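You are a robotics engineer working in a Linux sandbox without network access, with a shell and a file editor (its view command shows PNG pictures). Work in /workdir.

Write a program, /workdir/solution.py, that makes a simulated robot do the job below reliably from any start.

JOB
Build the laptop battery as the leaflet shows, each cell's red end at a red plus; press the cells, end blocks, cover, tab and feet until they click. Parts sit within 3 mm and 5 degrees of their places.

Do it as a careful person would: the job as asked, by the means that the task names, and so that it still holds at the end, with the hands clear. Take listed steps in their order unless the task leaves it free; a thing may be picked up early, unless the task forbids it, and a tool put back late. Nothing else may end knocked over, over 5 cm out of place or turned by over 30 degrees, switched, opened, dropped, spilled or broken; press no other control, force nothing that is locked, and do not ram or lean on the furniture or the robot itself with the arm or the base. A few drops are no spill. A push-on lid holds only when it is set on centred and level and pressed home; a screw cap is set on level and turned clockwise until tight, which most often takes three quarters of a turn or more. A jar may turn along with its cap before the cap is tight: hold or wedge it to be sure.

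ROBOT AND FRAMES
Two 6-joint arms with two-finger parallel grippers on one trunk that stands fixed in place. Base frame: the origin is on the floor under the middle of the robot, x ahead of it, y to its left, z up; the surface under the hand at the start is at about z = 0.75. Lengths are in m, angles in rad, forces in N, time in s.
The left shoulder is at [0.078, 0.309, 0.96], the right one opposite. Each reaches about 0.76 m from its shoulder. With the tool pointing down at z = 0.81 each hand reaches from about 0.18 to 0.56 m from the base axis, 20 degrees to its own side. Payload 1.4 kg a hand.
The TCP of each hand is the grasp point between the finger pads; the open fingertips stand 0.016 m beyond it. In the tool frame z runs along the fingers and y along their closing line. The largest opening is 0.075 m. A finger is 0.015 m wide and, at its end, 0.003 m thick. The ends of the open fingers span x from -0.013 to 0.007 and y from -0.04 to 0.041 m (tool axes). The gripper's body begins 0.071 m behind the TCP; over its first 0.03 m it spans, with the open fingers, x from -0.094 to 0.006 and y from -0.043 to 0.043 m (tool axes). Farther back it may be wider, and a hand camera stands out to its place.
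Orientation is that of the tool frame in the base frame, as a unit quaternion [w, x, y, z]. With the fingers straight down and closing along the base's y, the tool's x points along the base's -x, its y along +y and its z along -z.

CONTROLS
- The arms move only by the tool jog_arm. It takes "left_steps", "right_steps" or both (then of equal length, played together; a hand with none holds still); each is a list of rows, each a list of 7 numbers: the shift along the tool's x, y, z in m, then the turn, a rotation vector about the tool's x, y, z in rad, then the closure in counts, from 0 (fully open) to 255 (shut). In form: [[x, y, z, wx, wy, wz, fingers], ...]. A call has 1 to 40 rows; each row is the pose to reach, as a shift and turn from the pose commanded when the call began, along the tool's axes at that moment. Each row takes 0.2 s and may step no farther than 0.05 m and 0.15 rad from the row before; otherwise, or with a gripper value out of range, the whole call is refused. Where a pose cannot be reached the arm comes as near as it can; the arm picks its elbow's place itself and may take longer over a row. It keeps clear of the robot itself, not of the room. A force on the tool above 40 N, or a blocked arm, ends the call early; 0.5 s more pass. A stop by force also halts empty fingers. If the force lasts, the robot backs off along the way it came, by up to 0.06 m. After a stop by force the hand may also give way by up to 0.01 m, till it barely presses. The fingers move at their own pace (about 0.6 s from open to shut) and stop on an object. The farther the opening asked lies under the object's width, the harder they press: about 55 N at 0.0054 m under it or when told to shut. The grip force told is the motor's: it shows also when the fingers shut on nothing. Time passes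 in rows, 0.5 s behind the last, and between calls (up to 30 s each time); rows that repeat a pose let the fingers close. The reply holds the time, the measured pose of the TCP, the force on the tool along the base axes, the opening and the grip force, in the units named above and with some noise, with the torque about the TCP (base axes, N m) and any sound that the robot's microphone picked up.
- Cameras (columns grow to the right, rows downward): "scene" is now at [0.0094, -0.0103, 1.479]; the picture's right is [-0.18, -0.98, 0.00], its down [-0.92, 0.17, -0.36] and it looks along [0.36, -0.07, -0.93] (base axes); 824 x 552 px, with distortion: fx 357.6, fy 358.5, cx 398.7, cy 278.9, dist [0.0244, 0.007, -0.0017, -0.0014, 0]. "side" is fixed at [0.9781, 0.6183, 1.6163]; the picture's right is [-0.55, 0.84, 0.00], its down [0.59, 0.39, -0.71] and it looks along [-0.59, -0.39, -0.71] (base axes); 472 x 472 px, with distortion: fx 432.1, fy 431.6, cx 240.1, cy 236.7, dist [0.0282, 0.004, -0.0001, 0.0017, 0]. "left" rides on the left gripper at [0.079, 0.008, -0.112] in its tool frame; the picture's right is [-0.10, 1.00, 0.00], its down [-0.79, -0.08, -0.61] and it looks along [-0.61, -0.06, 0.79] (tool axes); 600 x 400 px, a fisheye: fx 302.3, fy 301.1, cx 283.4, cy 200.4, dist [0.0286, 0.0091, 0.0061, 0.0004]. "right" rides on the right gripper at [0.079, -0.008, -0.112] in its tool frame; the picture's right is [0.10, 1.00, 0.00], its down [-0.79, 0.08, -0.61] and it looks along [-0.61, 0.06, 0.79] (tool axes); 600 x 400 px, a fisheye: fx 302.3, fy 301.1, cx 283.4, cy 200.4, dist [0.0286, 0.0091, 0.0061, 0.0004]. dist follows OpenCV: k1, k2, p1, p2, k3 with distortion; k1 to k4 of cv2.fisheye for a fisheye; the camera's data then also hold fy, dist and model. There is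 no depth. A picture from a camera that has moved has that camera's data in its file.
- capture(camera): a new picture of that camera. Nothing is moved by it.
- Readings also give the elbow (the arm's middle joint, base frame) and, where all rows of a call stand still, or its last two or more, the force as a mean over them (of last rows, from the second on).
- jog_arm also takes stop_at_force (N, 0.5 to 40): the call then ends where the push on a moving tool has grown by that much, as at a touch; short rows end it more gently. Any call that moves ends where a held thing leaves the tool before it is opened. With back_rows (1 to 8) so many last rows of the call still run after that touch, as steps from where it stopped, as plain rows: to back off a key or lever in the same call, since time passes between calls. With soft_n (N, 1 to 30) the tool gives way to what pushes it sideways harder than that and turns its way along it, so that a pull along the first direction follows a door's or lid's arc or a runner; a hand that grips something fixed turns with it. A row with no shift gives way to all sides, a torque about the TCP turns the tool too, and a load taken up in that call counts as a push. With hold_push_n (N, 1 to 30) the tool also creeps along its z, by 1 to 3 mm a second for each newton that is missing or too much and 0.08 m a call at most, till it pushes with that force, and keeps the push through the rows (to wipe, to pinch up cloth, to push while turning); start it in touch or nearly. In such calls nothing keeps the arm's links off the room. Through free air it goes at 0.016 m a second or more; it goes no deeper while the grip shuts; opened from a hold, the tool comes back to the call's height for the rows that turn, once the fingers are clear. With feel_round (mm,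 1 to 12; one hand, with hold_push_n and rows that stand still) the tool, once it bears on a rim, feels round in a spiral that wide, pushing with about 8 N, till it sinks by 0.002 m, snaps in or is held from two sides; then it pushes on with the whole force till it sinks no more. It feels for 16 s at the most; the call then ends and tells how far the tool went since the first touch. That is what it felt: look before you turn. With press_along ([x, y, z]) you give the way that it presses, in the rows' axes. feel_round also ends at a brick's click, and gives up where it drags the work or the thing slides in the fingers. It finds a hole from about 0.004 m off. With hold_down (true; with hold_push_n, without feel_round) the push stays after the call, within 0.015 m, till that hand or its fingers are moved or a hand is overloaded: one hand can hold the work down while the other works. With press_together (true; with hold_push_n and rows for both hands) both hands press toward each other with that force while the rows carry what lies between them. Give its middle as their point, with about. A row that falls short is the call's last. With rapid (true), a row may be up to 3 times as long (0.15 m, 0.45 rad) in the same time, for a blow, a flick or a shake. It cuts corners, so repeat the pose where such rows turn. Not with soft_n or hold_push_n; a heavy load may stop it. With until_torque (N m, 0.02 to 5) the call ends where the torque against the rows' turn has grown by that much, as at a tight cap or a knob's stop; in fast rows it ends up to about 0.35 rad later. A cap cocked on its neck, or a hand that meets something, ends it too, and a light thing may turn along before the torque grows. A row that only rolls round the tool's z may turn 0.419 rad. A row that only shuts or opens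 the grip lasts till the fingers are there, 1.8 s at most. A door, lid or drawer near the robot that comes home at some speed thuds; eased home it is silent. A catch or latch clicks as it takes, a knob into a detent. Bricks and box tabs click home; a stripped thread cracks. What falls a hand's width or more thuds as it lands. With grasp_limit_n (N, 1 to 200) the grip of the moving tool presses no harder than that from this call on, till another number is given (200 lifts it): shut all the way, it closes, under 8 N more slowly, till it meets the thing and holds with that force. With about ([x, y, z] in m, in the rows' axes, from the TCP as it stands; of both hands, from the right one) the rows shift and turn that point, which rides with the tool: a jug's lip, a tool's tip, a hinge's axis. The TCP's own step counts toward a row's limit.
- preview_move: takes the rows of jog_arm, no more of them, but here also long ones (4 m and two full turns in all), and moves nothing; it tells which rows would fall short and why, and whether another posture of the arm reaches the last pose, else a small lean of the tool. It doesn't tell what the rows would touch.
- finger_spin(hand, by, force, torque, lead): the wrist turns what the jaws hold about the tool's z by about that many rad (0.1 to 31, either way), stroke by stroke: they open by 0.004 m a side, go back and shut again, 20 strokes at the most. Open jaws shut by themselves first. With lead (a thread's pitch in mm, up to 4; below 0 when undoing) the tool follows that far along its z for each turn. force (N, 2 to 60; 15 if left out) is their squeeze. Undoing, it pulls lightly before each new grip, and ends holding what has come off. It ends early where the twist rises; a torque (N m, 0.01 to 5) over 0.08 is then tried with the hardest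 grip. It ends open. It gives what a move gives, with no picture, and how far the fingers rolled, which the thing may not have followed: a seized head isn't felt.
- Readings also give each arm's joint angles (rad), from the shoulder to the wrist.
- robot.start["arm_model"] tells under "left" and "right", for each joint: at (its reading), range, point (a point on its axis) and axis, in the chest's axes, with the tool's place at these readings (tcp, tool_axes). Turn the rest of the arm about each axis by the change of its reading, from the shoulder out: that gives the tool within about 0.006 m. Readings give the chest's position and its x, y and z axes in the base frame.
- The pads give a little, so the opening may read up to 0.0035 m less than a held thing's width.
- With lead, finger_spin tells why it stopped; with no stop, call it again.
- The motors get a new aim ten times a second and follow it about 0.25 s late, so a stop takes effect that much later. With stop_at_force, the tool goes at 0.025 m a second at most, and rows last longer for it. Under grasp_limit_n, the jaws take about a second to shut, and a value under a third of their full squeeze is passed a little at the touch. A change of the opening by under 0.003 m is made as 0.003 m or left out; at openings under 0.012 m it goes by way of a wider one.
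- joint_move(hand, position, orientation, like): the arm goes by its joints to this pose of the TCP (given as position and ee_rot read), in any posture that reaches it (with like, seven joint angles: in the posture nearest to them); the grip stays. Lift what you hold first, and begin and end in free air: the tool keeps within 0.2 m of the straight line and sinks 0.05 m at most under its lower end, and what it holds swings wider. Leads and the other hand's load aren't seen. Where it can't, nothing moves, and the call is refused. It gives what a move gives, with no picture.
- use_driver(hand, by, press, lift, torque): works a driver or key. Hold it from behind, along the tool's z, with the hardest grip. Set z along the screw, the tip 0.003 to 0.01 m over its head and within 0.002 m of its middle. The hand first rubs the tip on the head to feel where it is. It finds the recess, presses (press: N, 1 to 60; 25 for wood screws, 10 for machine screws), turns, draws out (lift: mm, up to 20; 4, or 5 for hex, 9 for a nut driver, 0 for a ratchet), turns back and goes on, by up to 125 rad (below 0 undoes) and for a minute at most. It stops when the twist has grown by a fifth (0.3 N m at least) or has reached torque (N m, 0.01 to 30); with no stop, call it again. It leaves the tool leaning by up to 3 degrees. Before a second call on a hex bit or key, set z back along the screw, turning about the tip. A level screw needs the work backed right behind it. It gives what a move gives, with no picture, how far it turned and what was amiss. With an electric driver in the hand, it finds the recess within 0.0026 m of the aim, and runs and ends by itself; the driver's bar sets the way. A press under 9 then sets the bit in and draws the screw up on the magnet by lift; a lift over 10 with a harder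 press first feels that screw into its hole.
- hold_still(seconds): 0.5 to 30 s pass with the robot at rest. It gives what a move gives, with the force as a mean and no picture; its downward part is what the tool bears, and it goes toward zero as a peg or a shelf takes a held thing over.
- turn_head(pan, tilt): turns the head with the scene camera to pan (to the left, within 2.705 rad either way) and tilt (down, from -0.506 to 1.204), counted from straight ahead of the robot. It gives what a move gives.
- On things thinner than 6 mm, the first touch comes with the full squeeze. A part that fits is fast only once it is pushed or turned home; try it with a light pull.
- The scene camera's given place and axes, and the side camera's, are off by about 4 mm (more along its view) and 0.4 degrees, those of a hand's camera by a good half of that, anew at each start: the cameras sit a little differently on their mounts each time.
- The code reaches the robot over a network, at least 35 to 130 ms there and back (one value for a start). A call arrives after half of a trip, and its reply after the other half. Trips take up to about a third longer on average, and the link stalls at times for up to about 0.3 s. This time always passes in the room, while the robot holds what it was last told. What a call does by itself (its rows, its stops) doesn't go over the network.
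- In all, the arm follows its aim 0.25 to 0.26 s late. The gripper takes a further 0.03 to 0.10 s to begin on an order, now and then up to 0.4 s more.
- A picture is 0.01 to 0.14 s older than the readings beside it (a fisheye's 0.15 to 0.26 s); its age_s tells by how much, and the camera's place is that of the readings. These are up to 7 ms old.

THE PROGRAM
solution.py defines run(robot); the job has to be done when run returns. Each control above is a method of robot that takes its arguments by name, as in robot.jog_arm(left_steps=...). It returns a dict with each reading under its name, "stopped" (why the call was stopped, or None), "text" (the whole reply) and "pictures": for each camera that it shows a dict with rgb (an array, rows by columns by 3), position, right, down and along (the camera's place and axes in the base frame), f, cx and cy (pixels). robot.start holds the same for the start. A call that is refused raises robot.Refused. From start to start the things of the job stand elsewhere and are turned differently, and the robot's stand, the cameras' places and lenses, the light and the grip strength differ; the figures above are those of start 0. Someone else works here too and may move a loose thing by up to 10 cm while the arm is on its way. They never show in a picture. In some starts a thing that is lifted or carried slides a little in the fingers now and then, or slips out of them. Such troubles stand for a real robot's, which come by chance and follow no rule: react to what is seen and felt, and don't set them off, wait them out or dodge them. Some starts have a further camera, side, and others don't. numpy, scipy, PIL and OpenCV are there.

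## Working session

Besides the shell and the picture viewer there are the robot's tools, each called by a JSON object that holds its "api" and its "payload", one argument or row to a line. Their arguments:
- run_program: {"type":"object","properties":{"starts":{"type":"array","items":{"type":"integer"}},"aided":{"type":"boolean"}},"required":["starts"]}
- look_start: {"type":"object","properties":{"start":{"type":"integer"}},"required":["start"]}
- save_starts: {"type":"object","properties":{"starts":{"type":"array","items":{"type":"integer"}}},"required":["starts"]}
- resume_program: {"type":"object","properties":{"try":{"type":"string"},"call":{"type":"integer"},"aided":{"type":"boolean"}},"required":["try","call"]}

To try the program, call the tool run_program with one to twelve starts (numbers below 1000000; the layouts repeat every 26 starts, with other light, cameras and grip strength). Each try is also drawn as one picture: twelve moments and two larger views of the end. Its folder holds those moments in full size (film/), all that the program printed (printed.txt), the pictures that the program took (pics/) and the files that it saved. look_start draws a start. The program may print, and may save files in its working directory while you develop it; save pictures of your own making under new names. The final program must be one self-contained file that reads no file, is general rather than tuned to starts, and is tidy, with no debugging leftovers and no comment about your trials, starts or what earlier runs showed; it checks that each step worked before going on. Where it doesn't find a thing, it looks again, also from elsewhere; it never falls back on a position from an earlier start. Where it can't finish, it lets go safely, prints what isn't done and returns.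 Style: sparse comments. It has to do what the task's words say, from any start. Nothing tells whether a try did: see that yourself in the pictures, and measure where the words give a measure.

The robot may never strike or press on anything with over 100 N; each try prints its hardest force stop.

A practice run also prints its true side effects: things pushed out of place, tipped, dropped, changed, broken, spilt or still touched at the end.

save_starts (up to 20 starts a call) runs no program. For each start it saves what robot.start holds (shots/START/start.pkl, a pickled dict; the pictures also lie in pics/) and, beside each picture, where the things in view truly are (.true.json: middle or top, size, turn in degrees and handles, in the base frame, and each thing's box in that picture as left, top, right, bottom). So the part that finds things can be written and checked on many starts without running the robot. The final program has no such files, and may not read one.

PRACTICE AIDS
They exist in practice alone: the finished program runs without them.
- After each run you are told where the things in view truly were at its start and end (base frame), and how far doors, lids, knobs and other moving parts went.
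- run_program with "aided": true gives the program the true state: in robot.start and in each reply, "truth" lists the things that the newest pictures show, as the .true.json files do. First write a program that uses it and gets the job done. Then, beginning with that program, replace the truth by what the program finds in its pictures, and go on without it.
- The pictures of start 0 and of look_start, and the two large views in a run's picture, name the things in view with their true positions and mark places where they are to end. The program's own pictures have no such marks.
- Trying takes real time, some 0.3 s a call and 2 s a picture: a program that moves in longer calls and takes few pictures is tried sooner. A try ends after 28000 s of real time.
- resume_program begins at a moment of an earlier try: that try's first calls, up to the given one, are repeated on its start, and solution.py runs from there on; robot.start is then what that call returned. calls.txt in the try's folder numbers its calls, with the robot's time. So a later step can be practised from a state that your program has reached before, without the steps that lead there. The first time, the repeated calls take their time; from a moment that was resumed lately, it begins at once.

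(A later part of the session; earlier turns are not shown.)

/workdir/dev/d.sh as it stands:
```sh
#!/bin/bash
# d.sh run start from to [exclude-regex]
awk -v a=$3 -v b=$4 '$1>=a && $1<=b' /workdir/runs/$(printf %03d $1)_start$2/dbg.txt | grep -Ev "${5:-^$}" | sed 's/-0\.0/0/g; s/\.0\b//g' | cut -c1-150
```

```bash
cd /workdir && grep -h "=====\|TROUBLE" runs/037_start58/dbg.txt | head -20 | cut -c1-80 | tr '\n' '|'; echo; n=$(grep -m1 "== board" runs/037_start58/dbg.txt | cut -d' ' -f1); m=$(grep -m1 "== cutout" runs/037_start58/dbg.txt | cut -d' ' -f1); dev/d.sh 37 58 $n $m "look|found"
```

```text
20 ===== gauge |73 ===== contact block |101 ===== cell 1 |127 ===== cell 2 |151 ===== cell 3 |179 ===== cell 4 |204 TROUBLE the cell 4 is not seated |215 TROUBLE the cell is not under the fingers |255 TROUBLE the cell 4 is not seated |266 TROUBLE the cell is not under the fingers |302 ===== cell 5 |330 ===== cell 6 |381 ===== board |400 TROUBLE the right arm stopped short: stopped in row 13 (right hand): the hel|433 TROUBLE the board is not under the fingers |447 ===== cutout |472 ===== cover |511 TROUBLE the cover does not go in |561 TROUBLE the cover does not go in |622 TROUBLE the cover does not go in |
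381 ===== board 
383 measure board 0.81 True [255.7 57.2 9 0 0 -158.9] TRUE [255.4 57.1 9] y21 t0
383 refine board 0.59/630 True [255.2 57.7 9 -1.6 0.2 -159.2] TRUE [255.4 57.1 9] y21 t0
383 plan right 3.92 True take [253 53.2 28.4 -165.1 -23.5 14.8] leave [-27.2 -2.5 34.5 166.9 -23.4 -174.7] 
386 refine board 0.54/533 True [255.4 57.3 8.9 -1.6 0.4 -159] TRUE [255.4 57.1 9] y21 t0
387 landed [0.2 -1 0.5 -0.2 -0.1 0] 
388 width 8.10 9.00 16.00 
389 hold 0.48/218 [0.4 0.1 0.1 0 -0.4 0.1] 8.10 
394 hold 0.46/200 [0 -0.4 0.3 0.2 -0.5 -0.6] 7.40 
394 hold 0.62/194 [-2.2 -0.2 3.5 0.1 -4.4 -0.4] 7.40 
394 hold 0.60/196 [-2.2 -0.2 3.5 0.2 -4.6 -0.3] 7.40 
398 hold 0.64/192 [0 0.1 0 0 0 0] 7.40 
398 hold 0.64/188 [-0.1 0.1 0.1 0 0 0] 7.40 
398 hold 0.64/190 [-0.1 0.1 0.1 0 0 -0.1] 7.40 
400 TROUBLE the right arm stopped short: stopped in row 13 (right hand): the held thing left the tool; the commanded pose is now the measured one 
405 shell 0.72/401 0.54/1333 [-0.7 0.1 0 -0.1 -0.2 -0.1] 
408 head view 0.63 
414 head view 0.62 
425 measure board 0.51 True [-15.7 -15.1 30.6 135.6 -0.1 -179.7] TRUE [-30.7 -1.2 17] y-180 t49
425 refine board 0.50/362 True [-20.1 -14.5 30.1 -45.1 4.2 176.1] TRUE [-30.7 -1.2 17] y-180 t49
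427 measure board 0.22 True [-26 -6.1 25 -44.7 1.9 178.7] TRUE [-30.7 -1.2 17] y-180 t49
427 refine board 0.43/430 True [-25.5 -5.2 23 -45.4 2.7 178.2] TRUE [-30.7 -1.2 17] y-180 t49
427 plan left 7.09 True take [3.3 -17.5 39.5 137.9 34.9 152.7] leave [-0.8 -1.1 33.8 172.2 39.7 175] 
433 refine board 0.25/449 False [-25.4 -4.3 22.7 -43.5 2.5 178.6] TRUE [-30.7 -1.2 17] y-180 t49
433 TROUBLE the board is not under the fingers 
439 shell 0.65/268 0.64/918 [-0.2 0 0.2 0 0 0.1] 
445 shell 0.71/575 0.59/753 [-0.6 0.2 -0.4 0.1 0 -0.1] 
447 shell 0.81/205 0.57/976 [-0.8 0.4 -0.3 -0.1 0 0] 
447 refine board 0.24/385 False [-29.3 -1.7 11 -7.5 0.1 -179.9] TRUE [-30.7 -1.2 17] y-180 t49
447 refine board 0.39/396 True [-30.4 -2 16 -38.3 0.3 -179.9] TRUE [-30.7 -1.2 17] y-180 t49
447 in seat [0 0 0 0 0 0] 
447 ===== cutout 
```

```bash
cd /workdir && wc -l src/*.py && cat src/90_job.py
```

```text
    72 src/10_math.py
    61 src/20_kin.py
    86 src/30_solid.py
   182 src/40_world.py
   172 src/50_vision.py
   253 src/55_find.py
   338 src/60_arm.py
   254 src/70_plan.py
   257 src/80_scene.py
   352 src/90_job.py
  2027 total
# ---------------------------------------------------------------- the job

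GRIP_FORCE, PRESS_FORCES = 40, (14, 20, 26, 31, 36)
PRESS_POINT, CELL_UNDER_TIPS = np.array([5.8, 0, 15.5]), np.array([1.5, 0, 24.7])


class Job:
    """Fills the seats in the leaflet's order."""

    def __init__(self, robot):
        self.robot, self.scene, self.planner, self.last_move, self.pops = robot, Scene(robot), None, None, 0

    def heard(self, sound):
        return sum(line.count(sound) for arm in self.scene.arms for line in arm.heard)

    @property
    def clicked(self):
        return self.heard("snap") + self.heard("click") > 0

    def forget_sounds(self):
        self.pops += self.heard("pop")
        for arm in self.scene.arms:
            arm.heard.clear()

    def check_hold(self, arm, view, covs):
        """Measures how the part lies in the fingers; a wider covariance wins only if it fits clearly better."""
        turn, believed, least = np.kron(np.eye(2), arm.tool[:3, :3]), arm.tool @ arm.hold, 0.2
        for cov in (turn @ cov @ turn.T for cov in covs):
            fit = align(view, arm.load.model, believed, cov, self.scene.fixed + self.scene.loose(), 2.0)
            note("hold", f"{fit.score:.2f}/{fit.count}", turn.T @ offset(fit.T, believed), arm.width)
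            if fit.score > least and plausible(offset(fit.T, believed), cov):
                arm.hold, least = inv(arm.tool) @ fit.T, fit.score + 0.08

    def pick(self, part, move):
        scene, arm, planned = self.scene, move.arm, part.T
        arm.opening = self.planner.opening(part, move)
        scene.reach(arm, pose(22 * way_out(move.take)) @ move.take)
        part.missed.append(move.take)
        if not scene.refine(part, scene.look(arm), spread((1.5, 1.5, 0.3), (0.7, 0.7, 2))) and len(part.missed) % 2:
            raise Trouble(f"the {part.kind.name} is not under the fingers")
        take = part.T @ inv(planned) @ move.take
        arm.land(take)
        arm.grip(0, grasp_limit_n=GRIP_FORCE)
        note("width", arm.width, move.width, self.planner.opening(part, move) - move.width)
        if abs(arm.width + PAD_GIVE - move.width) > 1.8:
            arm.grip(min(max(move.width, arm.width) + move.gap, OPEN))
            arm.back_off()
            raise Trouble(f"the grasp of the {part.kind.name} failed")
        scene.parts.remove(part)
        arm.load, arm.hold, self.last_move, part.missed = part, move.hold, move, []
        view = scene.look(arm)
        arm.hold = nudged(move.hold, offset(inv(arm.tool) @ part.T, inv(take) @ part.T) * (1, 0, 1, 0, 1, 0))
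        self.check_hold(arm, view, [spread((0.8, 0.4, 0.5), (0.5, 1.5, 0.5))])
        arm.back_off()

    def look_at_load(self, arm):
        """The part may lie as believed or have slid, and a long one may have swung round the fingertips."""
        view, kind, swing = self.scene.look(arm), arm.load.kind, lever(FINGER_TIP * EZ, arm.hold[:3, 3])
        covs = [spread((0.5, 0.3, 0.4), (0.4, 1.5, 0.4)), spread((3, 0.3, 3), (0.5, 4, 0.5))]
        if kind is not FOOT:  # grey on grey shows too little
            self.check_hold(arm, view, covs + [swing @ spread((4, 0.6, 4), (1, 10, 1)) @ swing.T] * (kind in (BOARD, COVER)))

    def bring(self, arm, target):
        """Carries the part to above the target and makes sure that it is still held, and how."""
        for _ in range(3):
            hold = arm.hold
            self.scene.reach(arm, raised(target @ inv(hold), 22))
            if abs(arm.width + PAD_GIVE - self.last_move.width) > 4:
                raise Trouble(f"the {arm.load.kind.name} has slipped out")
            self.look_at_load(arm)
            if plausible(offset(arm.hold, hold), spread(1.2, 1.2)):
                return

    def let_go(self, arm, gap):
        part = arm.load
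        part.T, part.charts = arm.tool @ arm.hold, []
        part.top = part.T[:3, 2]
        arm.send([arm.q])
        arm.load = None
        self.scene.parts.append(part)
        arm.grip(min(arm.width + PAD_GIVE + gap, OPEN))
        arm.back_off()

    def set_down(self, arm, target):
        self.bring(arm, target)
        T = target @ inv(arm.hold)
        arm.bear([(raised(T, 6), np.zeros(3), 3), (T, -EZ, 3), (T, -EZ, 1)], arm.hold[:3, 3])
        note("set down", offset(arm.tool, T))
        if offset(arm.tool, T)[2] > 6:
            arm.back_off()
            self.scene.survey()
            self.scene.blocked.append(arm.load.kind.hull.moved(target))
            raise Trouble(f"something lies where the {arm.load.kind.name} was to be put down")
        self.let_go(arm, PICK_GAP)

    def ease_in(self, arm, seat, target, signs, pull):
        """Comes down beside the seat with the leading edge low, drags that edge against the far rim, and levels."""
        size, axes = seat.kind.size, self.scene.battery.T[:3, :2]
        sole, T = target[:3, 3] - EZ * size[2] / 2, target @ inv(arm.hold)

        def tool_at(shift, height):
            slope = axes @ (np.sign(shift) * np.clip(seat.dip / size[:2], -8 * DEG, 8 * DEG))
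            return pose(sole + axes @ shift + EZ * (height - sole[2]), np.cross(slope, EZ)) @ pose(-sole) @ T

        shift, legs, drag = signs * np.sum([slide for slide, _ in seat.slides], 0), [], np.zeros(3)
        arm.go(tool_at(shift, seat.slides[0][1] + 13), 10, rest=0)
        for slide, height in seat.slides:
            sinking = height < seat.slides[0][1]
            kept = np.zeros(3) if sinking else 0.3 * drag
            legs += [(tool_at(shift, height - 0.3), kept, 4), (tool_at(shift, height), kept - (2.5 if sinking else 1.2) * EZ, 2)]
            moved_on = pose(-axes @ (signs * slide)) @ tool_at(shift, height)
            drag = kept - pull * axes @ unit(np.sign(signs * slide))
            legs += [(moved_on, drag - 1.2 * EZ, 4), (moved_on, drag - 0.5 * EZ, 1)]
            shift = shift - signs * slide
        legs += [(moved_on, 0.3 * drag - seat.weight * EZ, 2), (T, 0.3 * drag - seat.weight * EZ, 5), (T, np.zeros(3), 2)]
        arm.bear(legs, apply(inv(T), sole))
        note("read", offset(arm.tool @ arm.hold, target))

    def went_in(self, arm, seat, target):
        """Looks whether the held part is in its seat. The load bends the arm, so the calibration must not learn from this."""
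        calibration = copy.deepcopy(arm.calibration)
        arm.calibration.fade(0, 2)
        self.look_at_load(arm)
        miss = offset(arm.tool @ arm.hold, self.scene.battery.T @ target)
        note("eased in", self.signs, miss, arm.heard, arm.tool @ arm.hold, truth=seat.kind)
        arm.calibration = calibration
        self.scene.battery.cov = self.scene.battery.cov + sliding(0.6, 0.2)
        slack = seat.slack if seat.kind in (FOOT, TAB) else np.maximum(seat.slack, 4)
        level = abs(miss[4]) < 3 * DEG or seat.kind is not CELL
        rim = {FOOT: 1.1, TAB: 1.1, CELL: 1.7, COVER: 1.7}.get(seat.kind, 2.7)
        return self.clicked or bool(np.all(np.abs(miss[:2]) < slack) and miss[2] < rim and level)

    def insert(self, arm, seat, target):
        """Eases the part into its seat, from another side whenever it is left riding on a rim."""
        battery = self.scene.battery
        self.forget_sounds()
        for attempt, (x, y) in enumerate(seat.signs):
            self.bring(arm, battery.T @ target)
            lean = battery.T[:3, 1] @ arm.tool[:3, 2]
            if abs(lean) > 0.22 and seat.kind not in (GAUGE, BLOCK):  # a leaning tool can drag a part, but hardly shove it
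                y = np.sign(lean)
            if seat.kind is CELL:
                x *= -arm.chain.sign
            self.signs = np.array([x, y]) * 1.0  # dbg
            try:
                self.ease_in(arm, seat, battery.T @ target, np.array([x, y]), seat.drag + attempt // 2)
            except OutOfReach:
                continue
            if self.went_in(arm, seat, target):
                sunk = apply(arm.tool, HAND_POINTS)[:, 2].min() < 21  # a finger between two parts would prise one out
                note("tips", apply(arm.tool, HAND_POINTS)[:, 2].min())
                return self.let_go(arm, (2.6 if sunk else 5) if arm.width > 62 else 9 if seat.clicks else 3.2)
            arm.back_off(15)
        raise Trouble(f"the {seat.name} does not go in")

    def press(self, part, seat):
        """Presses the part with the fingertips, harder each time, until it clicks.

        A cell rolls away under an edge and tips over its middle: it takes the flat of two fingertips, well apart.
        """
        place, point, uphill = part.place + EZ * part.kind.size[2] / 2, PRESS_POINT, np.zeros(3)
        if part.kind is CELL:
            uphill = part.T[:3, 0] * np.clip(np.round(part.T[2, 0] / 0.09), -1, 1)
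            place, point = np.r_[(self.scene.battery.T @ seat.T)[:2, 3], part.place[2] + 0.8] + 10 * uphill, CELL_UNDER_TIPS
        arm, T = self.scene.aim(place, point, **seat.posture)
        down = -EZ - 0.7 * (part.kind is CELL) * T[:3, 2] * (1, 1, 0) / T[2, 2]
        arm.opening = 26 if part.kind is CELL else 6
        self.scene.reach(arm, raised(T, 16))
        arm.bear([(raised(T, 4), np.zeros(3), 3), (T, np.zeros(3), 2), (T, 3 * down, 2)], point)
        note("touch", offset(arm.tool, T), T)
        T = arm.tool
        with contextlib.suppress(Trouble):
            for force in PRESS_FORCES:
                if not self.clicked:
                    push = force * down - 3 * uphill
                    arm.bear([(T, push, 5), (T, push, 2), (T, 2 * down, 2)], point)
                    note("press", force, offset(arm.tool, T), arm.heard)
                    T = raised(T, min(offset(arm.tool, T)[2], 0))
            arm.back_off()
        arm.regain_step()

    def push(self, place, shift):
        """Pushes at a place on the side of something with the shut fingertips."""
        arm, T = self.scene.aim(place, FINGER_TIP * EZ)
        points, way = apply(T, HAND_POINTS) - place, unit(shift)
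        T = pose(-way * np.max(points[points[:, 2] < 10] @ way) - EZ * points[:, 2].min()) @ T
        arm.opening = 0
        self.scene.reach(arm, pose(-5 * way) @ T)
        arm.follow([(arm.joints_for(pose(shift) @ T), 2.5)], rest=1)
        arm.follow([(arm.joints_for(pose(-5 * way) @ arm.tool), 5)], rest=0)
        arm.back_off()

    def reseat_shell(self):
        """Looks at both ends of the shell in turn, and pushes it back in if it has been lifted onto a bracket."""
        scene, fine = self.scene, 0
        for end, overshoot in zip(itertools.cycle((125, -125)), np.arange(3, 9, 0.5)):
            astray = scene.shell_astray(scene.look_at(np.array([end, 0, 10]), (10, 0, 60)))
            fine = fine + 1 if astray is None else 0
            if fine == 2:
                return
            if astray is not None:
                normals = SHELL_NORMALS @ scene.shell_home[:3, :3].T
                shifts = np.sum((apply(astray, SHELL_HANDLES) - apply(scene.shell_home, SHELL_HANDLES)) * normals, 1)
                i = shifts.argmax()
                note("push shell", i, shifts[i])
                self.push(apply(astray, SHELL_HANDLES[i]), -(shifts[i] + overshoot) * normals[i])
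                scene.battery.T, scene.battery.cov = scene.shell_home, sliding(1, 0.4)
        raise Trouble("the shell is out of its brackets")

    def look_at_seat(self, seat):
        scene = self.scene
        look = functools.partial(scene.look_at, apply(scene.battery.T, seat.T[:3, 3]), PRESS_POINT + 35 * EZ, (0,), **seat.posture)
        view = look()
        if scene.shell_astray(view) is None:
            return view
        self.reseat_shell()
        return look()

    def lies_in(self, part, seat, height):
        """Looks whether the part lies in its seat, at most so high above its place."""
        scene, believed = self.scene, part.T
        view = self.look_at_seat(seat)
        place = min((scene.battery.T @ T for T in seat.ways), key=lambda T: norm(T[:3, 0] - believed[:3, 0]))
        for start, doubt in ((raised(place, height), seat.doubt), (raised(place, height / 2), 2 * seat.doubt)):
            part.T = start
            if scene.refine(part, view, doubt):
                miss = offset(part.T, place)
                note("in seat", miss)
                most_turn = (np.inf, 15 if part.presses else 4, 6) if seat.kind is CELL else 8 if height else 4
                return bool(np.all(np.abs(miss[:2]) < seat.slack) and miss[2] < height + 2 and np.all(np.abs(miss[3:]) / DEG < most_turn))
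        part.T = believed
        return False

    def plan(self, seat, part):
        """The part to use and its next move, planned from a close look."""
        scene = self.scene
        self.planner = planner = Planner(scene, seat)
        for _ in range(8):
            if not scene.count(seat.kind):
                scene.search(seat.kind)
            if part not in scene.parts:
                part = min((other for other in scene.parts if other.kind is seat.kind), key=planner.ease)
            if scene.inspect(part):
                break
        else:
            raise Trouble(f"the {seat.kind.name} is not where it seemed to be")
        move = planner.move(part)
        if not move:
            part.detours += 1
            raise Trouble(f"there is no way to grasp the {seat.kind.name}")
        note("plan", move.arm.side, move.cost, move.final, "take", move.take, "leave", move.leave)
        return part, move

    def fetch(self, seat):
        """Carries a part to its seat, with as many changes of grasp as that takes."""
        part = None
        while True:
            part, move = self.plan(seat, part)
            target, battery = move.leave @ move.hold, self.scene.battery.T
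            self.pick(part, move)
            if move.final:
                self.insert(move.arm, seat, inv(battery) @ target)
                return part
            part.detours += 1
            self.set_down(move.arm, target)

    def settle(self, part, seat):
        """Presses the part home if it has to click, and tells whether it is seated."""
        if not seat.clicks:
            return self.lies_in(part, seat, 0)
        if not self.clicked and (part.top[2] > 0 or part.kind is CELL) and self.lies_in(part, seat, seat.proud):
            self.press(part, seat)
            part.presses += 1
            if part.presses % 2 == 0 and part.kind in (FOOT, TAB):  # these look the same upside down, but then never click
                part.top = -part.top
        return self.clicked

    def part_at(self, seat):
        return next((part for part in self.scene.parts if part.kind is seat.kind and norm(part.place - seat.T[:3, 3]) < 14), None)

    def fill(self, seat, attempt):
        scene = self.scene
        if attempt % 3 == 2:
            self.reseat_shell()
        elif attempt:
            self.look_at_seat(seat)
        if attempt and not self.part_at(seat):
            scene.survey()
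            scene.scan((0, 0, 0), seat.kind)
        part = self.part_at(seat)
        if not (part and self.settle(part, seat)):
            part = self.fetch(seat)
            if not self.settle(part, seat):
                raise Trouble(f"the {seat.name} is not seated")
        scene.parts.remove(part)
        scene.wanted.remove(seat.kind)
        scene.battery.model = scene.battery.model + moved(seat.kind.solids, seat.T)
        self.forget_sounds()

    def secure(self, filled):
        """A pop means that a part has come loose: presses those that lie open again, the nearest first, until one clicks."""
        first = next((i for i, seat in enumerate(filled) if seat.kind is COVER), 0)
        for seat in sorted(filled[first:], key=lambda seat: norm((seat.T - filled[-1].T)[:2, 3] * (1, 3)) or 100):
            if self.pops and seat.clicks:
                self.look_at_seat(seat)
                self.press(Part(seat.kind, self.scene.battery.T @ raised(seat.T, seat.proud / 2)), seat)
                self.pops -= self.clicked
                self.forget_sounds()
        self.pops = 0

    def recover(self):
        """Brings the arms back under control and puts down whatever they hold."""
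        for arm in self.scene.arms:
            if not arm.parked:
                arm.regain_step()
            if arm.load and abs(arm.width + PAD_GIVE - self.last_move.width) > 4:
                arm.load = None
            if arm.load:
                T = self.planner.aside(arm.load, self.last_move)
                level = T @ self.last_move.hold
                self.set_down(arm, level if np.isfinite(arm.strain_at(level @ inv(arm.hold))) else T @ arm.hold)

    def persist(self, step, arguments):
        """Tries the step with each argument in turn until it works."""
        for argument in arguments:
            try:
                self.recover()
                step(argument)
                return True
            except (Trouble, self.robot.Refused) as trouble:
                print(f"Trouble: {trouble}")
                note("TROUBLE", trouble)
        return False

    def build(self):
        """Returns the seats that stay empty."""
        if not self.persist(self.scene.get_bearings, (0.0, -0.3, 0.3)):
            return SEATS
        for i, seat in enumerate(SEATS):
            if skip(self, seat): continue  # dbg
            note("=====", seat.name)
            if not self.persist(functools.partial(self.fill, seat), range(10)):
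                return SEATS[i:]
            self.persist(self.secure, [SEATS[:i + 1]] * 3)
        return []


def run(robot):
    job = Job(robot)
    empty = job.build()
    job.persist(job.scene.park, [None] * 3)
    print("Not done: " + ", ".join(seat.name for seat in empty) if empty else "The battery is built.")
```

```bash
cd /workdir && cat src/80_scene.py
```

```text
# ---------------------------------------------------------------- keeping track of the bench

SWEEP = [(x, y, 0) for x in (340, 220, 90, -40, -180, -300) for y in (50, -120)]
SHELL_HANDLES = np.array([(100 * s, 29.5 * t, 4) for s, t in SIDES] + [(134.2, 0, 4), (-134.2, 0, 4)])
SHELL_NORMALS = np.array([t * EY for _, t in SIDES] + [EX, -EX])


def sliding(shift, turn_deg):
    """The covariance of something that stays flat on its support."""
    return spread((shift, shift, shift / 20), (turn_deg / 20, turn_deg / 20, turn_deg))


def align_widely(view, model, T, others):
    """The fit near the pose, unless one farther off is clearly better."""
    near = far = align(view, model, T, spread(1, 0.4), others)
    for size in (2, 1):
        far = align(view, model, far.T, spread((3, 4, 2), (3, 1, 1.5)) * size ** 2, others)
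    return far if far.score > near.score + 0.05 else near


class Scene:
    """What lies where, as the cameras show it. One arm works at a time while the other is parked."""

    def __init__(self, robot):
        self.robot, self.arms = robot, [Arm(robot, side) for side in ("right", "left")]
        self.table, *fittings = bench_solids()
        self.bench = Body(fittings, np.eye(4), np.zeros((6, 6)))
        self.battery = Body(shell_solids(), np.eye(4), sliding(0.5, 0.2))
        self.wanted, self.parts, self.doubts, self.blocked = [seat.kind for seat in SEATS], [], [], []

    @property
    def fixed(self):
        return [self.table] + CLUTTER + self.bench.solids + self.battery.solids

    @property
    def free_height(self):
        return 14 + max(22, *(solid.corners[:, 2].max() for solid in self.battery.solids + self.loose()))

    def loose(self, but=None):
        return [part.hull for part in self.parts if part is not but]

    def park(self, but=None):
        for arm in self.arms:
            if arm is not but and not arm.parked:
                arm.cruise(arm.ready, self.free_height + 10)
                arm.swing(arm.parking)
                arm.parked = True

    def reach(self, arm, T):
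        """Brings the tool to a pose from above."""
        self.park(arm)
        if arm.parked:
            arm.swing(arm.ready)
        arm.parked, rise = False, max(self.free_height - arm.lowest(T), 0)
        arm.cruise(arm.joints_for(raised(T, rise * (rise > 4))), self.free_height)
        if rise > 4:
            arm.go(T, 10)

    def head_view(self):
        """The head camera's view, placed by the mat and the shell, and the work frame in the base frame."""
        self.park()
        picture = self.robot.capture(camera="scene")["pictures"]["scene"]
        view = View(picture, told_pose(picture))
        frame = find_mat(view)
        view.T = inv(frame) @ view.T
        fit = align(view, self.bench.model + self.battery.solids, np.eye(4), spread(6, (0.4, 0.4, 1.5)), [self.table])
        view.T, frame = inv(fit.T) @ view.T, frame @ fit.T
        view.hide([PLATFORM.moved(inv(frame))], 3)
        note("head view", fit.score, view=view)
        if fit.score < 0.2:
            raise Trouble("the mat is not in sight")
        return view, pose((*frame[:2, 3], MAT_HEIGHT), EZ * np.arctan2(frame[1, 0], frame[0, 0]))

    def get_bearings(self, pan):
        for arm in self.arms:
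            arm.swing(arm.parking)
            arm.parked = True
        self.robot.turn_head(pan=pan, tilt=1.05)
        view, frame = self.head_view()
        self.parts = []
        self.adopt(self.chart(view), self.wanted)
        for arm in self.arms:
            arm.calibration = Calibration(arm.chain, frame)
        for arm in self.arms[::-1]:
            view = self.calibrate(arm)
        self.check_polarity(view)

    def calibrate(self, arm):
        self.park(arm)
        for i, (x, y, z, twist, lean) in enumerate(((170, -70, 85, 0, -10), (170, -50, 70, -55, 0), (110, -30, 65, 40, 10))):
            T, cost = arm.pointing(np.array([x * arm.chain.sign, y, z]), (0, 0, 0), twist * arm.chain.sign, lean)
            if np.isfinite(cost):
                self.reach(arm, T)
                view = self.look(arm, first=i == 0)
        return view

    def check_polarity(self, view):
        """Turns the plan round if the red pluses lie at the other end of the bays."""
        marks = apply(self.battery.T, [[(x + side, y, FLOOR) for x, y in BAYS] for side in (24, -24)])
        rgb, seen = view.sample(view.project(marks))
        plus, minus = np.sum(tone(rgb)[..., 1] * seen.all(0), 1)
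        note("polarity", plus, minus, seen.all(0).sum())
        if minus > plus + 1:
            self.battery.T = self.battery.T @ turned(EZ, np.pi)

    def look(self, arm, first=False):
        """A hand camera's view; the bench and the battery in it correct the arm's calibration."""
        view = arm.picture()
        if first:
            arm.mount = arm.fit_mount(view)
            view.T = arm.tool @ arm.mount
        before = arm.tool  # dbg
        rest = [self.table] + CLUTTER + self.loose() + arm.held_solids
        self.battery.cov = self.battery.cov + sliding(0.15, 0.05)
        arm.relocate(view, self.bench.solids, self.battery.solids, rest)
        fits = []  # dbg
        for body, other in itertools.permutations((self.bench, self.battery)):
            arm.register(view, body, other.solids + rest)
            fits.append(arm.last_fit)  # dbg
        note("look", arm.side[0], *(f"{f.score:.2f}/{f.count}" for f in fits), offset(arm.tool, before), view=view)
        return view

    def aim(self, place, in_tool, twists=(0,), **posture):
        """The arm that best puts a point of its tool on the place, and its pose."""
        options = [(arm, *arm.pointing(place, in_tool, twist, **posture), twist) for arm in self.arms for twist in twists]
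        arm, T, cost, _ = min(options, key=lambda option: option[2] + 0.6 * option[0].parked + abs(option[3]) / 150)
        if not np.isfinite(cost):
            raise OutOfReach("a place is out of reach")
        return arm, T

    def look_at(self, place, in_tool, twists=(0, -50, 50, -90, 90), **posture):
        arm, T = self.aim(np.r_[max(place[0], -275), place[1:]], in_tool, twists, **posture)
        arm.opening = OPEN
        self.reach(arm, raised(T, max(self.free_height - arm.lowest(T), 0)))
        return self.look(arm)

    def doubted(self, kind, place):
        return any(kind is other and norm(place[:2] - there[:2]) < 12 for other, there in self.doubts)

    def chart(self, view):
        """The view's chart, without the fixed things that could be mistaken for parts."""
        chart, landmarks = Chart(view), [solid for solid in self.bench.solids if solid.colour == CREAM] + self.battery.solids
        if chart.close:
            chart.explain(landmarks)
        chart.leave_out([LEAFLET] + landmarks * (not chart.close))
        chart.seen = chart.clear
        return chart

    def adopt(self, chart, kinds):
        """Adds such parts as the chart shows; they may displace small pale guesses that no close look has borne out."""
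        sure = [part.hull for part in self.parts if part.sure or part.kind in kinds or part.kind not in (FOOT, GAUGE)]
        for kind, T in find_parts(chart, kinds, sure, self.doubted):
            self.parts.append(Part(kind, T))
            note("found", kind.name, T, truth=kind)

    def survey(self):
        """Lists the parts anew with the head camera, except those that a close look has borne out."""
        chart = self.chart(self.head_view()[0])
        self.parts, missing = [part for part in self.parts if part.sure], list(self.wanted)
        for part in self.parts + [arm.load for arm in self.arms if arm.load]:
            if part.kind in missing:
                missing.remove(part.kind)
        self.adopt(chart, missing)

    def scan(self, place, kind):
        """Looks for one more part of the kind with a hand camera, from high above the place."""
        self.adopt(self.chart(self.look_at(np.array(place), (-10, 0, 120))), [kind])

    def search(self, kind):
        """Looks for a part with the head camera, then with the hand cameras all over the bench."""
        if sum(other is kind for other, _ in self.doubts) < 4:
            self.survey()
        for place in SWEEP:
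            if not self.count(kind):
                self.scan(place, kind)
        if not self.count(kind):
            self.doubts = []
            raise Trouble(f"no {kind.name} is to be seen")

    def count(self, kind):
        return sum(part.kind is kind for part in self.parts)

    def by_battery(self, part):
        return clearance(apply(part.T, part.kind.points) * (1, 1, 0), [cuboid((*2 * SHELL_HALF, 50)).moved(self.battery.T)]) < 8

    def chart_of(self, part, view):
        chart = self.chart(view)
        chart.leave_out([other.hull for other in self.parts if other is not part and (other.sure or norm(other.place - part.place) > 12)])
        return chart

    def measure(self, part, view):
        """Finds how the part lies from this view and the earlier ones, and tells whether there is a trace of it."""
        kind = part.kind
        chart = self.chart_of(part, view)
        part.charts.append(chart)
        fit = locate(kind, part.charts, part.place)
        propped = self.by_battery(part) or len(part.missed) > 1
        if propped:
            heights = relief(self.bench.solids + self.battery.solids + [other.hull for other in self.parts if other.sure and other is not part])
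            fit = max((search_propped(kind, part.charts, T, heights) for T in (fit.T, part.T)), key=lambda fit: fit.score)
        note("measure", kind.name, fit.score / fit.count, chart.shows(kind, fit.T), fit.T, truth=kind)
        part.sure = chart.shows(kind, fit.T) or propped and self.shows(chart, part, fit.T)
        if clearance(fit.T[None, :3, 3], self.battery.solids) < -3 or not (part.sure or fit.score > 0.2 * fit.count):
            return False
        part.T = right_way_up(part, fit.T)
        lengthwise = np.r_[part.T[:3, 0] * kind.size[0] / 50, 0, 0, 0]
        self.refine(part, view, (spread(1.5, 3) if propped else spread((1, 1, 0.3), (1, 1, 2))) + np.outer(lengthwise, lengthwise))
        return True

    def refine(self, part, view, cov):
        """Fits the part's edges near its pose, and tells whether it is there."""
        fit = align(view, part.model, part.T, cov, self.fixed + self.loose(part), 2.0)
        there = fit.score > 0.38 or fit.score > 0.2 and self.shows(self.chart_of(part, view), part, fit.T)
        note("refine", part.kind.name, f"{fit.score:.2f}/{fit.count}", there, fit.T, truth=part.kind)
        if there and plausible(offset(fit.T, part.T), cov):
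            part.T = fit.T
        return there

    def shows(self, chart, part, T):
        """Whether the part shows at that pose, so far as nothing hides it."""
        sight = apply(T, part.kind.points) - chart.eye
        return chart.shows(part.kind, T, cast(self.fixed + self.loose(part), chart.eye, unit(sight))[0] > norm(sight) - 3)

    def inspect(self, part):
        """Measures a part from above, and from the side too unless it lies plainly flat. Forgets it if it is not there."""
        expected = part.place
        for _ in range(2):
            part.charts, place = [], part.place
            there = self.measure(part, self.look_at(place, (35, 0, 60)))
            if norm(part.place - place) < 15:
                break
        if there and (part.T[2, 2] < 0.99 or part.missed or not part.sure or self.by_battery(part)):
            with contextlib.suppress(OutOfReach):
                there = self.measure(part, self.look_at(part.place, (0, 0, 55), (-45, 45)))
        if there and part.sure:
            self.parts = [other for other in self.parts if other.sure or part.hull.distance(other.place[None])[0] > 0]
            return True
        self.parts.remove(part)
        self.doubts.append((part.kind, expected))
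        self.adopt(part.charts[0], [part.kind])
        return False

    @property
    def shell_home(self):
        return turned(EZ, np.pi * (self.battery.T[0, 0] < 0))

    def shell_astray(self, view):
        """The shell's pose if it seems to ride on one of its brackets, else None."""
        fittings = [solid for solid in self.bench.model if solid.middle[2] > 0]
        rest = [self.table, *CLUTTER, *self.loose(), *(solid for solid in self.bench.model if solid not in fittings)]
        bench = align_widely(view, fittings, np.eye(4), self.battery.solids + rest)
        shell = align_widely(view, self.battery.model, self.battery.T, fittings + rest)
        T = inv(bench.T) @ shell.T
        shifts = apply(T, SHELL_HANDLES) - apply(self.shell_home, SHELL_HANDLES)
        note("shell", *(f"{fit.score:.2f}/{fit.count}" for fit in (bench, shell)), T)
        sure = min(bench.score, shell.score) > 0.35 and bench.count > 40 and shell.count > 250
        return T if sure and np.any(np.abs(shifts) > (4, 4, 3.5)) else None
```

```bash
cd /workdir && cat src/60_arm.py
```

```text
# ---------------------------------------------------------------- the arms

STIFFNESS = np.array([80.0, 80, 80, 10, 10, 10])
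DRAG, DRAG_PER_LOAD = np.array([7, 8, 7, 10, 11.5, 12.5]) / 1000, np.array([0, 1.8, 1.3, 6, 6, 0]) / 1000
DROOP, LATE_ROWS = np.array([0, 4.5, 3.5, -1, 0, 0]) / 1000, np.array([0, 0, 0, 0.6, 0.6, 0.6])
OPEN, PAD_GIVE, GOOD_FIT = 75.0, 0.7, 0.3


class Trouble(Exception):
    """A step did not go as planned."""


class OutOfReach(Trouble):
    """A pose was not even tried."""


def weight_torques(chain, q):
    T, points, axes = chain.frames(q)
    middles = np.array([points[0], points[1:3].mean(0), points[2:4].mean(0), points[3:5].mean(0),
                        *apply(T, [(-44, 0, -140), (-25, 0, -88)])])
    weights = np.array([0, 1.3, 1.0, 0.45, 0.35, 0.58]) * 9.81e-3
    moments = np.array([weights[j:] @ (middles[j:] - points[j]) for j in range(6)])
    return moments[:, 0] * axes[:, 1] - moments[:, 1] * axes[:, 0]


def lever(start, end):
    """Turns a step of a rigid thing at one point into its step at another."""
    L = np.eye(6)
    L[:3, 3:] = np.cross(end - start, np.eye(3))
    return L


def way_out(T):
    """The direction nearest to straight up in which open fingers slide off a part."""
    closing = T[..., :3, 1]
    return unit(EZ - closing * closing[..., 2:])


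def strain(q):
    """How awkward a posture is: a stretched arm aims badly. Infinite where it is out of range."""
    room = np.minimum(q - JOINT_LOW, JOINT_HIGH - q)
    cost = 6 * np.maximum(1.1 - q[..., 2], 0) ** 2 + np.sum(np.maximum(0.4 - room, 0), -1)
    return np.where(np.all(room > (0.1, 0.1, 0.22, 0.1, 0.1, 0.1), -1), cost, np.inf)


class Calibration:
    """A Kalman filter for how the true tool pose follows from the joint readings.

    Its rows of six: the arm's stand, joint zeros, sag, backlash, the tool's seat, and two passing errors.
    """
    PRIOR = np.array([[11, 11, 4, 0.008, 0.008, 0.01], [0.016, 0.016, 0.016, 0.035, 0.035, 0.055],
                      [0, 0.0004, 0.001, 0.003, 0.003, 0], [0.001, 0, 0, 0.0015, 0.0015, 0.0015],
                      [0.6, 0.4, 0.6, 0.004, 0.004, 0.004]])
    PASSING = np.array([[0.002, 0.001, 0.001, 0.002, 0.002, 0.004], [0.4, 0.4, 0.4, 0.001, 0.001, 0.001]])

    def __init__(self, chain, bench_pose):
        self.chain, self.stand = chain, inv(bench_pose) @ pose(chain.root)
        self.x = np.zeros((7, 6))
        self.x[2:4] = np.array([[0, 0.8, 0.5, 9, 3, 0], [2, 0, 0, 1, 1, 3]]) / 1000
        self.P = np.diag(np.vstack([self.PRIOR, self.PASSING]).ravel() ** 2)

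    @property
    def base(self):
        return nudged(self.stand, self.x[0]) @ pose(-self.chain.root)

    @property
    def seat(self):
        return nudged(np.eye(4), self.x[4] + self.x[6])

    def factors(self, q, heading):
        load = weight_torques(self.chain, q)
        return np.array([np.ones(6), load, np.tanh(load / 0.03 - 2 * heading), np.zeros(6), np.ones(6)])

    def bend(self, q, heading):
        return np.sum(self.x[1:6] * self.factors(q, heading), 0)

    def tool(self, q, heading):
        return self.base @ self.chain.forward(q + self.bend(q, heading)) @ self.seat

    def rough_joints(self, T):
        return self.chain.inverse(inv(self.base) @ T @ inv(self.seat)) - self.x[1]

    def joints(self, T, heading):
        q = self.rough_joints(T)
        return q + self.x[1] - self.bend(q, heading) if np.all(np.isfinite(q)) else q

    def sensitivity(self, q, heading):
        T = self.tool(q, heading)
        by_joint = np.kron(np.eye(2), self.stand[:3, :3]) @ self.chain.jacobian(q + self.x[1])
        blocks = [lever(self.stand[:3, 3], T[:3, 3])] + [by_joint * f for f in self.factors(q, heading)]
        blocks[4] = np.kron(np.eye(2), T[:3, :3])
        return np.hstack(blocks + [blocks[4]])

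    def restart(self, q, heading, T):
        """Gives up its certainty and jumps to the tool's pose as seen."""
        P, H = np.diag(np.vstack([self.PRIOR, self.PASSING]).ravel() ** 2), self.sensitivity(q, heading)
        gain = P @ H.T @ np.linalg.inv(H @ P @ H.T + spread(1.5, 0.5))
        for _ in range(2):
            self.x += (gain @ offset(T, self.tool(q, heading))).reshape(-1, 6)
        self.P = P - gain @ H @ P

    def fade(self, keep, size=1.0):
        """Lets the passing errors decay to this share, and allows for new ones."""
        scale = np.r_[np.ones(30), np.full(12, keep)]
        self.x[5:] *= keep
        self.P = self.P * np.outer(scale, scale)
        self.P += np.diag(np.r_[self.PRIOR.ravel() * 0.02, self.PASSING.ravel() * size] ** 2) * (1 - keep ** 2)


class Arm:
    """Moves one hand in the work frame, leading each joint by what its friction holds back."""

    def __init__(self, robot, side):
        self.robot, self.side, self.chain = robot, side, Chain(side)
        self.calibration, self.heard = None, []
        self.heading, self.trim = np.zeros(6), np.zeros((3, 6))
        self.take(robot.start)
        self.command, self.in_step, self.seen_at = self.q, False, self.q
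        self.opening, self.load, self.hold, self.parked = OPEN, None, None, True
        self.parking = self.chain.inverse(pose((200, -430 * self.chain.sign, 960)) @ turned(EY, np.pi))
        self.ready = np.r_[0.1 * self.chain.sign, self.parking[1:]]
        self.mount = inv(self.read_pose) @ told_pose(robot.start["pictures"][side])

    def take(self, reply):
        w, x, y, z = reply[self.side + "_ee_rot"]
        self.read_pose = pose(np.array(reply[self.side + "_position"]) * 1000, Rotation.from_quat([x, y, z, w]).as_matrix())
        q = self.chain.joints(reply[self.side + "_joint angles"])
        J = self.chain.jacobian(q)[:3]
        miss = self.read_pose[:3, 3] - self.chain.forward(q)[:3, 3]
        self.q = q + J.T @ np.linalg.solve(J @ J.T + 1e4 * np.eye(3), miss)
        self.width = reply[self.side + "_grip_width"] * 1000
        self.force = np.array(reply[self.side + "_ft_force"])
        self.reply = reply
        self.heard += [line for line in reply.get("text", "").splitlines() if line.startswith("heard")]

    @property
    def tool(self):
        return self.calibration.tool(self.q, self.heading)

    def joints_for(self, T, heading=None):
        q = self.calibration.joints(T, self.heading if heading is None else heading)
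        if not np.all((q > JOINT_LOW) & (q < JOINT_HIGH)):
            raise OutOfReach(f"the {self.side} hand cannot reach")
        return q

    def lifted(self, shift):
        """Joint angles that lift the tool by the shift or, at the end of its reach, by the shoulder alone."""
        try:
            return self.joints_for(pose(shift) @ self.tool)
        except Trouble:
            return self.q - np.eye(6)[1] * norm(shift) / 500

    def strain_at(self, T):
        room = self.chain.room(inv(self.calibration.base) @ T)
        return np.where(room > 0, strain(self.calibration.rough_joints(T)) + (np.maximum(25 - room, 0) / 10) ** 3, np.inf)

    def pointing(self, point, in_tool, twist=0.0, lean=0.0, facing=None):
        """The pose that puts a point of the tool on a point, leaning out little more than asked, and its cost."""
        x, y, _ = point - self.calibration.stand[:3, 3] if facing is None else facing
        leans = np.arange(lean, 49, 2) * DEG
        poses = np.array([pose(point, EZ * np.arctan2(y, x)) @ turned(EY, np.pi - a) for a in leans])
        poses = poses @ turned(EZ, twist * DEG) @ pose(-np.array(in_tool))
        costs = self.strain_at(poses) + 2 * leans
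        costs[[LEAFLET.distance(apply(T, hand_outline(OPEN))).min() < 10 for T in poses]] = np.inf
        return poses[costs.argmin()], costs.min()

    def lead(self, q, heading):
        drag = DRAG + DRAG_PER_LOAD * np.abs(weight_torques(self.chain, q))
        return heading * drag - DROOP + self.trim[heading.astype(int), range(6)]

    def swing(self, q):
        """A joint move, which also makes the commanded pose known."""
        T = self.chain.forward(q)
        self.take(self.robot.joint_move(hand=self.side, position=(T[:3, 3] / 1000).tolist(),
                                        orientation=np.roll(Rotation.from_matrix(T[:3, :3]).as_quat(), 1).tolist()))
        self.command, self.in_step = q, not self.reply["stopped"]

    def send(self, commands, **options):
        """Plays joint commands, a row each, with more rows where a step is too long."""
        rows = [self.command]
        for q in np.clip(commands, JOINT_LOW, JOINT_HIGH):
            step = offset(self.chain.forward(q), self.chain.forward(rows[-1]))
            rows += list(np.linspace(rows[-1], q, 2 + int(max(norm(step[:3]) / 45, norm(step[3:]) / 0.14)))[1:])
        for first in range(1, len(rows), 40):
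            back = inv(self.chain.forward(self.command))
            steps = [offset(back @ self.chain.forward(q), np.eye(4)) / (1000, 1000, 1000, 1, 1, 1) for q in rows[first:first + 40]]
            counts = float(np.clip(255 * (1 - self.opening / OPEN), 0, 255))
            self.take(self.robot.jog_arm(**{self.side + "_steps": [[*s.tolist(), counts] for s in steps]}, **options))
            self.command = rows[first:first + 40][-1]
            if self.reply["stopped"] or "out of reach" in self.reply["text"]:
                self.command, self.in_step = self.q, False
                raise Trouble(f"the {self.side} arm stopped short: {self.reply['stopped'] or 'out of reach'}")

    def follow(self, legs, rest=2):
        """Goes through (joint readings, mm per row) legs and learns from where the last one ends."""
        commands, start, run = [], self.q, np.zeros(6)
        for end, pace in legs:
            step = offset(self.chain.forward(end), self.chain.forward(start))
            count = 1 + int(max(norm(step[:3]), 300 * norm(step[3:]), 300 * np.abs(end - start).max()) / pace)
            heading = np.where(np.abs(end - start) > 0.0015, np.sign(end - start), self.heading)
            run, self.heading = run * (heading == self.heading) + np.abs(end - start), heading
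            commands += list(np.linspace(start + self.lead(start, heading), end + self.lead(end, heading), count + 1)[1:])
            start = end
        self.send(commands + commands[-1:] * rest)
        if rest > 1 and np.abs(start - self.q).max() > 0.06:
            self.command, self.in_step = self.q, False
            raise Trouble(f"the {self.side} arm did not arrive")
        if rest > 1 and pace < 10:
            self.trim[self.heading.astype(int), range(6)] += 0.25 * np.clip(start - self.q, -0.01, 0.01) * (run > 0.012)

    def go(self, T, pace=40.0, rest=2):
        """A joint-space move that eases in over its last stretch."""
        end = self.joints_for(T)
        way = max(norm(T[:3, 3] - self.tool[:3, 3]), 300 * np.abs(end - self.q).max(), 1)
        legs = [(end + (self.q - end) * left / way, min(pace, fast)) for left, fast in ((32, 40), (12, 20)) if way > left + 3]
        self.follow(legs + [(end, min(pace, 4.5))], rest)

    def land(self, T):
        """Comes down to a pose, again if the joints stick too far from it."""
        trim = self.trim.copy()
        for slack in (1.3, 1.6, 2.0, 3.0):
            self.go(T, 5)
            miss = offset(self.tool, T)
            note("landed", miss)
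            if abs(miss[2]) < slack and norm(miss[:2]) < slack + 1:
                return
            self.back_off(12)
        self.trim = trim
        raise Trouble(f"something is in the way of the {self.side} hand")

    def lowest(self, T):
        return apply(T, self.outline)[:, 2].min()

    @property
    def outline(self):
        held = [apply(self.hold, self.load.kind.hull.corners)] if self.load else []
        return np.vstack([hand_outline(max(self.width, self.opening)), *held])

    @property
    def held_solids(self):
        return moved(self.load.model, self.tool @ self.hold) if self.load else []

    def cruise(self, end, height):
        """Rises to the height and swings to the joint angles, over what is low and round the leaflet."""
        if self.lowest(self.tool) < height - 6:
            self.follow([(self.lifted(EZ * (height - self.lowest(self.tool))), 20)], rest=0)
        outline, path = self.outline, np.linspace(self.q, end, 3 + int(np.abs(end - self.q).max() / 0.11))[1:-1]
        for q in path:
            for _ in range(50):
                points = apply(self.calibration.tool(q, self.heading), outline)
                if LEAFLET.distance(points).min() < 30:
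                    q[0] -= 0.01
                elif points[:, 2].min() < height - 3 or min(clearance(points, LAPTOPS), self.chain.room(self.chain.forward(q))) < 14:
                    q[1] -= 0.01
                else:
                    break
        self.follow([(q, 42) for q in path] + [(end, 15)])

    def bear(self, legs, point):
        """Goes through (pose, force, rows) legs, bearing with that force on what a point of the tool touches."""
        commands, last, start = [], self.q, self.q
        for T, force, rows in legs:
            q = self.joints_for(T)
            torques = force @ lever(T[:3, 3], apply(T, point))[:3] @ self.calibration.sensitivity(q, self.heading)[:, 6:12] / 1000
            end = q + (1 / STIFFNESS + self.calibration.x[2]) * torques
            self.heading = np.where(np.abs(end - start) > 0.002, np.sign(end - start), self.heading)
            self.heading[1] = 1
            path = np.linspace(start, end, rows + 1)[1:] + self.lead(q, self.heading)
            commands += [*path[:-1] + (q - last) / rows * LATE_ROWS, path[-1]]
            last, start = q, end
        self.send(commands)

    def back_off(self, distance=25.0):
        self.follow([(self.lifted(distance * way_out(self.tool)), 12)], rest=1)

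    def regain_step(self):
        """After a stop the commanded pose is unknown: rises into free air and sets it anew."""
        for attempt in range(4):
            if self.in_step:
                return
            with contextlib.suppress(Trouble):
                if self.lowest(self.tool) < 50:
                    self.send([self.lifted(30 * EZ)] * 2)
            with contextlib.suppress(self.robot.Refused):
                self.swing(self.q + (self.parking - self.q) * attempt / 3)

    def grip(self, opening, **options):
        self.opening = opening
        self.send([self.command] * 2, **options)

    def picture(self):
        view = View(self.robot.capture(camera=self.side)["pictures"][self.side], self.mount)
        view.hide(hand_solids(self.width)[:5], 3)
        self.calibration.fade(0.9 * np.exp(-norm(self.q - self.seen_at) / 0.3))
        self.seen_at, view.T = self.q, self.tool @ self.mount
        return view

    def fit_mount(self, view):
        """Finds where the camera sits from the outline of the open fingers; blending two pictures evens out what lies behind."""
        blend = View(self.robot.start["pictures"][self.side], self.mount)
        blend.rgb = (blend.rgb + view.rgb) @ np.full((3, 3), 1 / 6, np.float32)
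        blend.hide([box((-94, 7), both(65), (-68, -53))], 8)
        fingers, backdrop = finger_solids(OPEN), [box(both(2000), both(2000), (300, 310), GREY)]
        fits = [align(blend, fingers, pose(depth * self.mount[:3, 2]), spread(2, 0.2), backdrop, 2.5) for depth in (-5, 0, 5)]
        fit = align(blend, fingers, max(fits, key=lambda fit: fit.score).T, spread(2, 0.1), backdrop, 2.0, search=False)
        note("mount", fit.score, fit.T)
        return inv(fit.T) @ self.mount

    def relocate(self, view, bench, battery, others):
        """Seeks the camera's pose far and wide, and starts the calibration anew if one fits clearly better."""
        trial, fits = copy.copy(view), []
        for cov in (spread(0.7, 0.2), spread(11, 3), spread(8, 2), spread(5, 1)):
            pivot = pose(apply(trial.T, 120 * EZ))
            fits.append(align(trial, moved(bench + battery, inv(pivot)), pivot, cov, others, 4.0))
            trial.T = pivot @ inv(fits[-1].T) @ trial.T
        if fits[-1].count > (300 if fits[0].score < 0.35 else 700) and fits[-1].score > max(1.25 * fits[0].score, 0.42):
            before, after = (align(seen, bench, np.eye(4), spread(1, 0.3), battery + others, 4.0) for seen in (view, trial))
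            note("RELOCATE", *(f"{f.score:.2f}/{f.count}" for f in (fits[0], fits[-1], before, after)), offset(trial.T @ inv(self.mount), self.tool))
            if after.score > before.score or before.count < 40:  # else it is the shell that has moved
                self.calibration.restart(self.q, self.heading, trial.T @ inv(self.mount))
                view.T = self.tool @ self.mount

    def register(self, view, body, others):
        """Fits a body to the picture and shares the correction between the body and the calibration."""
        filter_ = self.calibration
        H = lever(self.tool[:3, 3], body.T[:3, 3]) @ filter_.sensitivity(self.q, self.heading)
        S = H @ filter_.P @ H.T + body.cov + spread(0.12, 0.04)
        fit = align(view, body.model, body.T, S, others, 4.0)
        if fit.score > GOOD_FIT:
            gain = np.linalg.inv(S)
            pull, learnt = gain @ offset(fit.T, body.T), gain @ (S - fit.cov) @ gain
            filter_.x -= (filter_.P @ H.T @ pull).reshape(-1, 6)
            filter_.P -= filter_.P @ H.T @ learnt @ H @ filter_.P
            body.T, body.cov = nudged(body.T, body.cov @ pull), body.cov - body.cov @ learnt @ body.cov
            view.T = self.tool @ self.mount
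        self.last_fit = fit  # dbg
```

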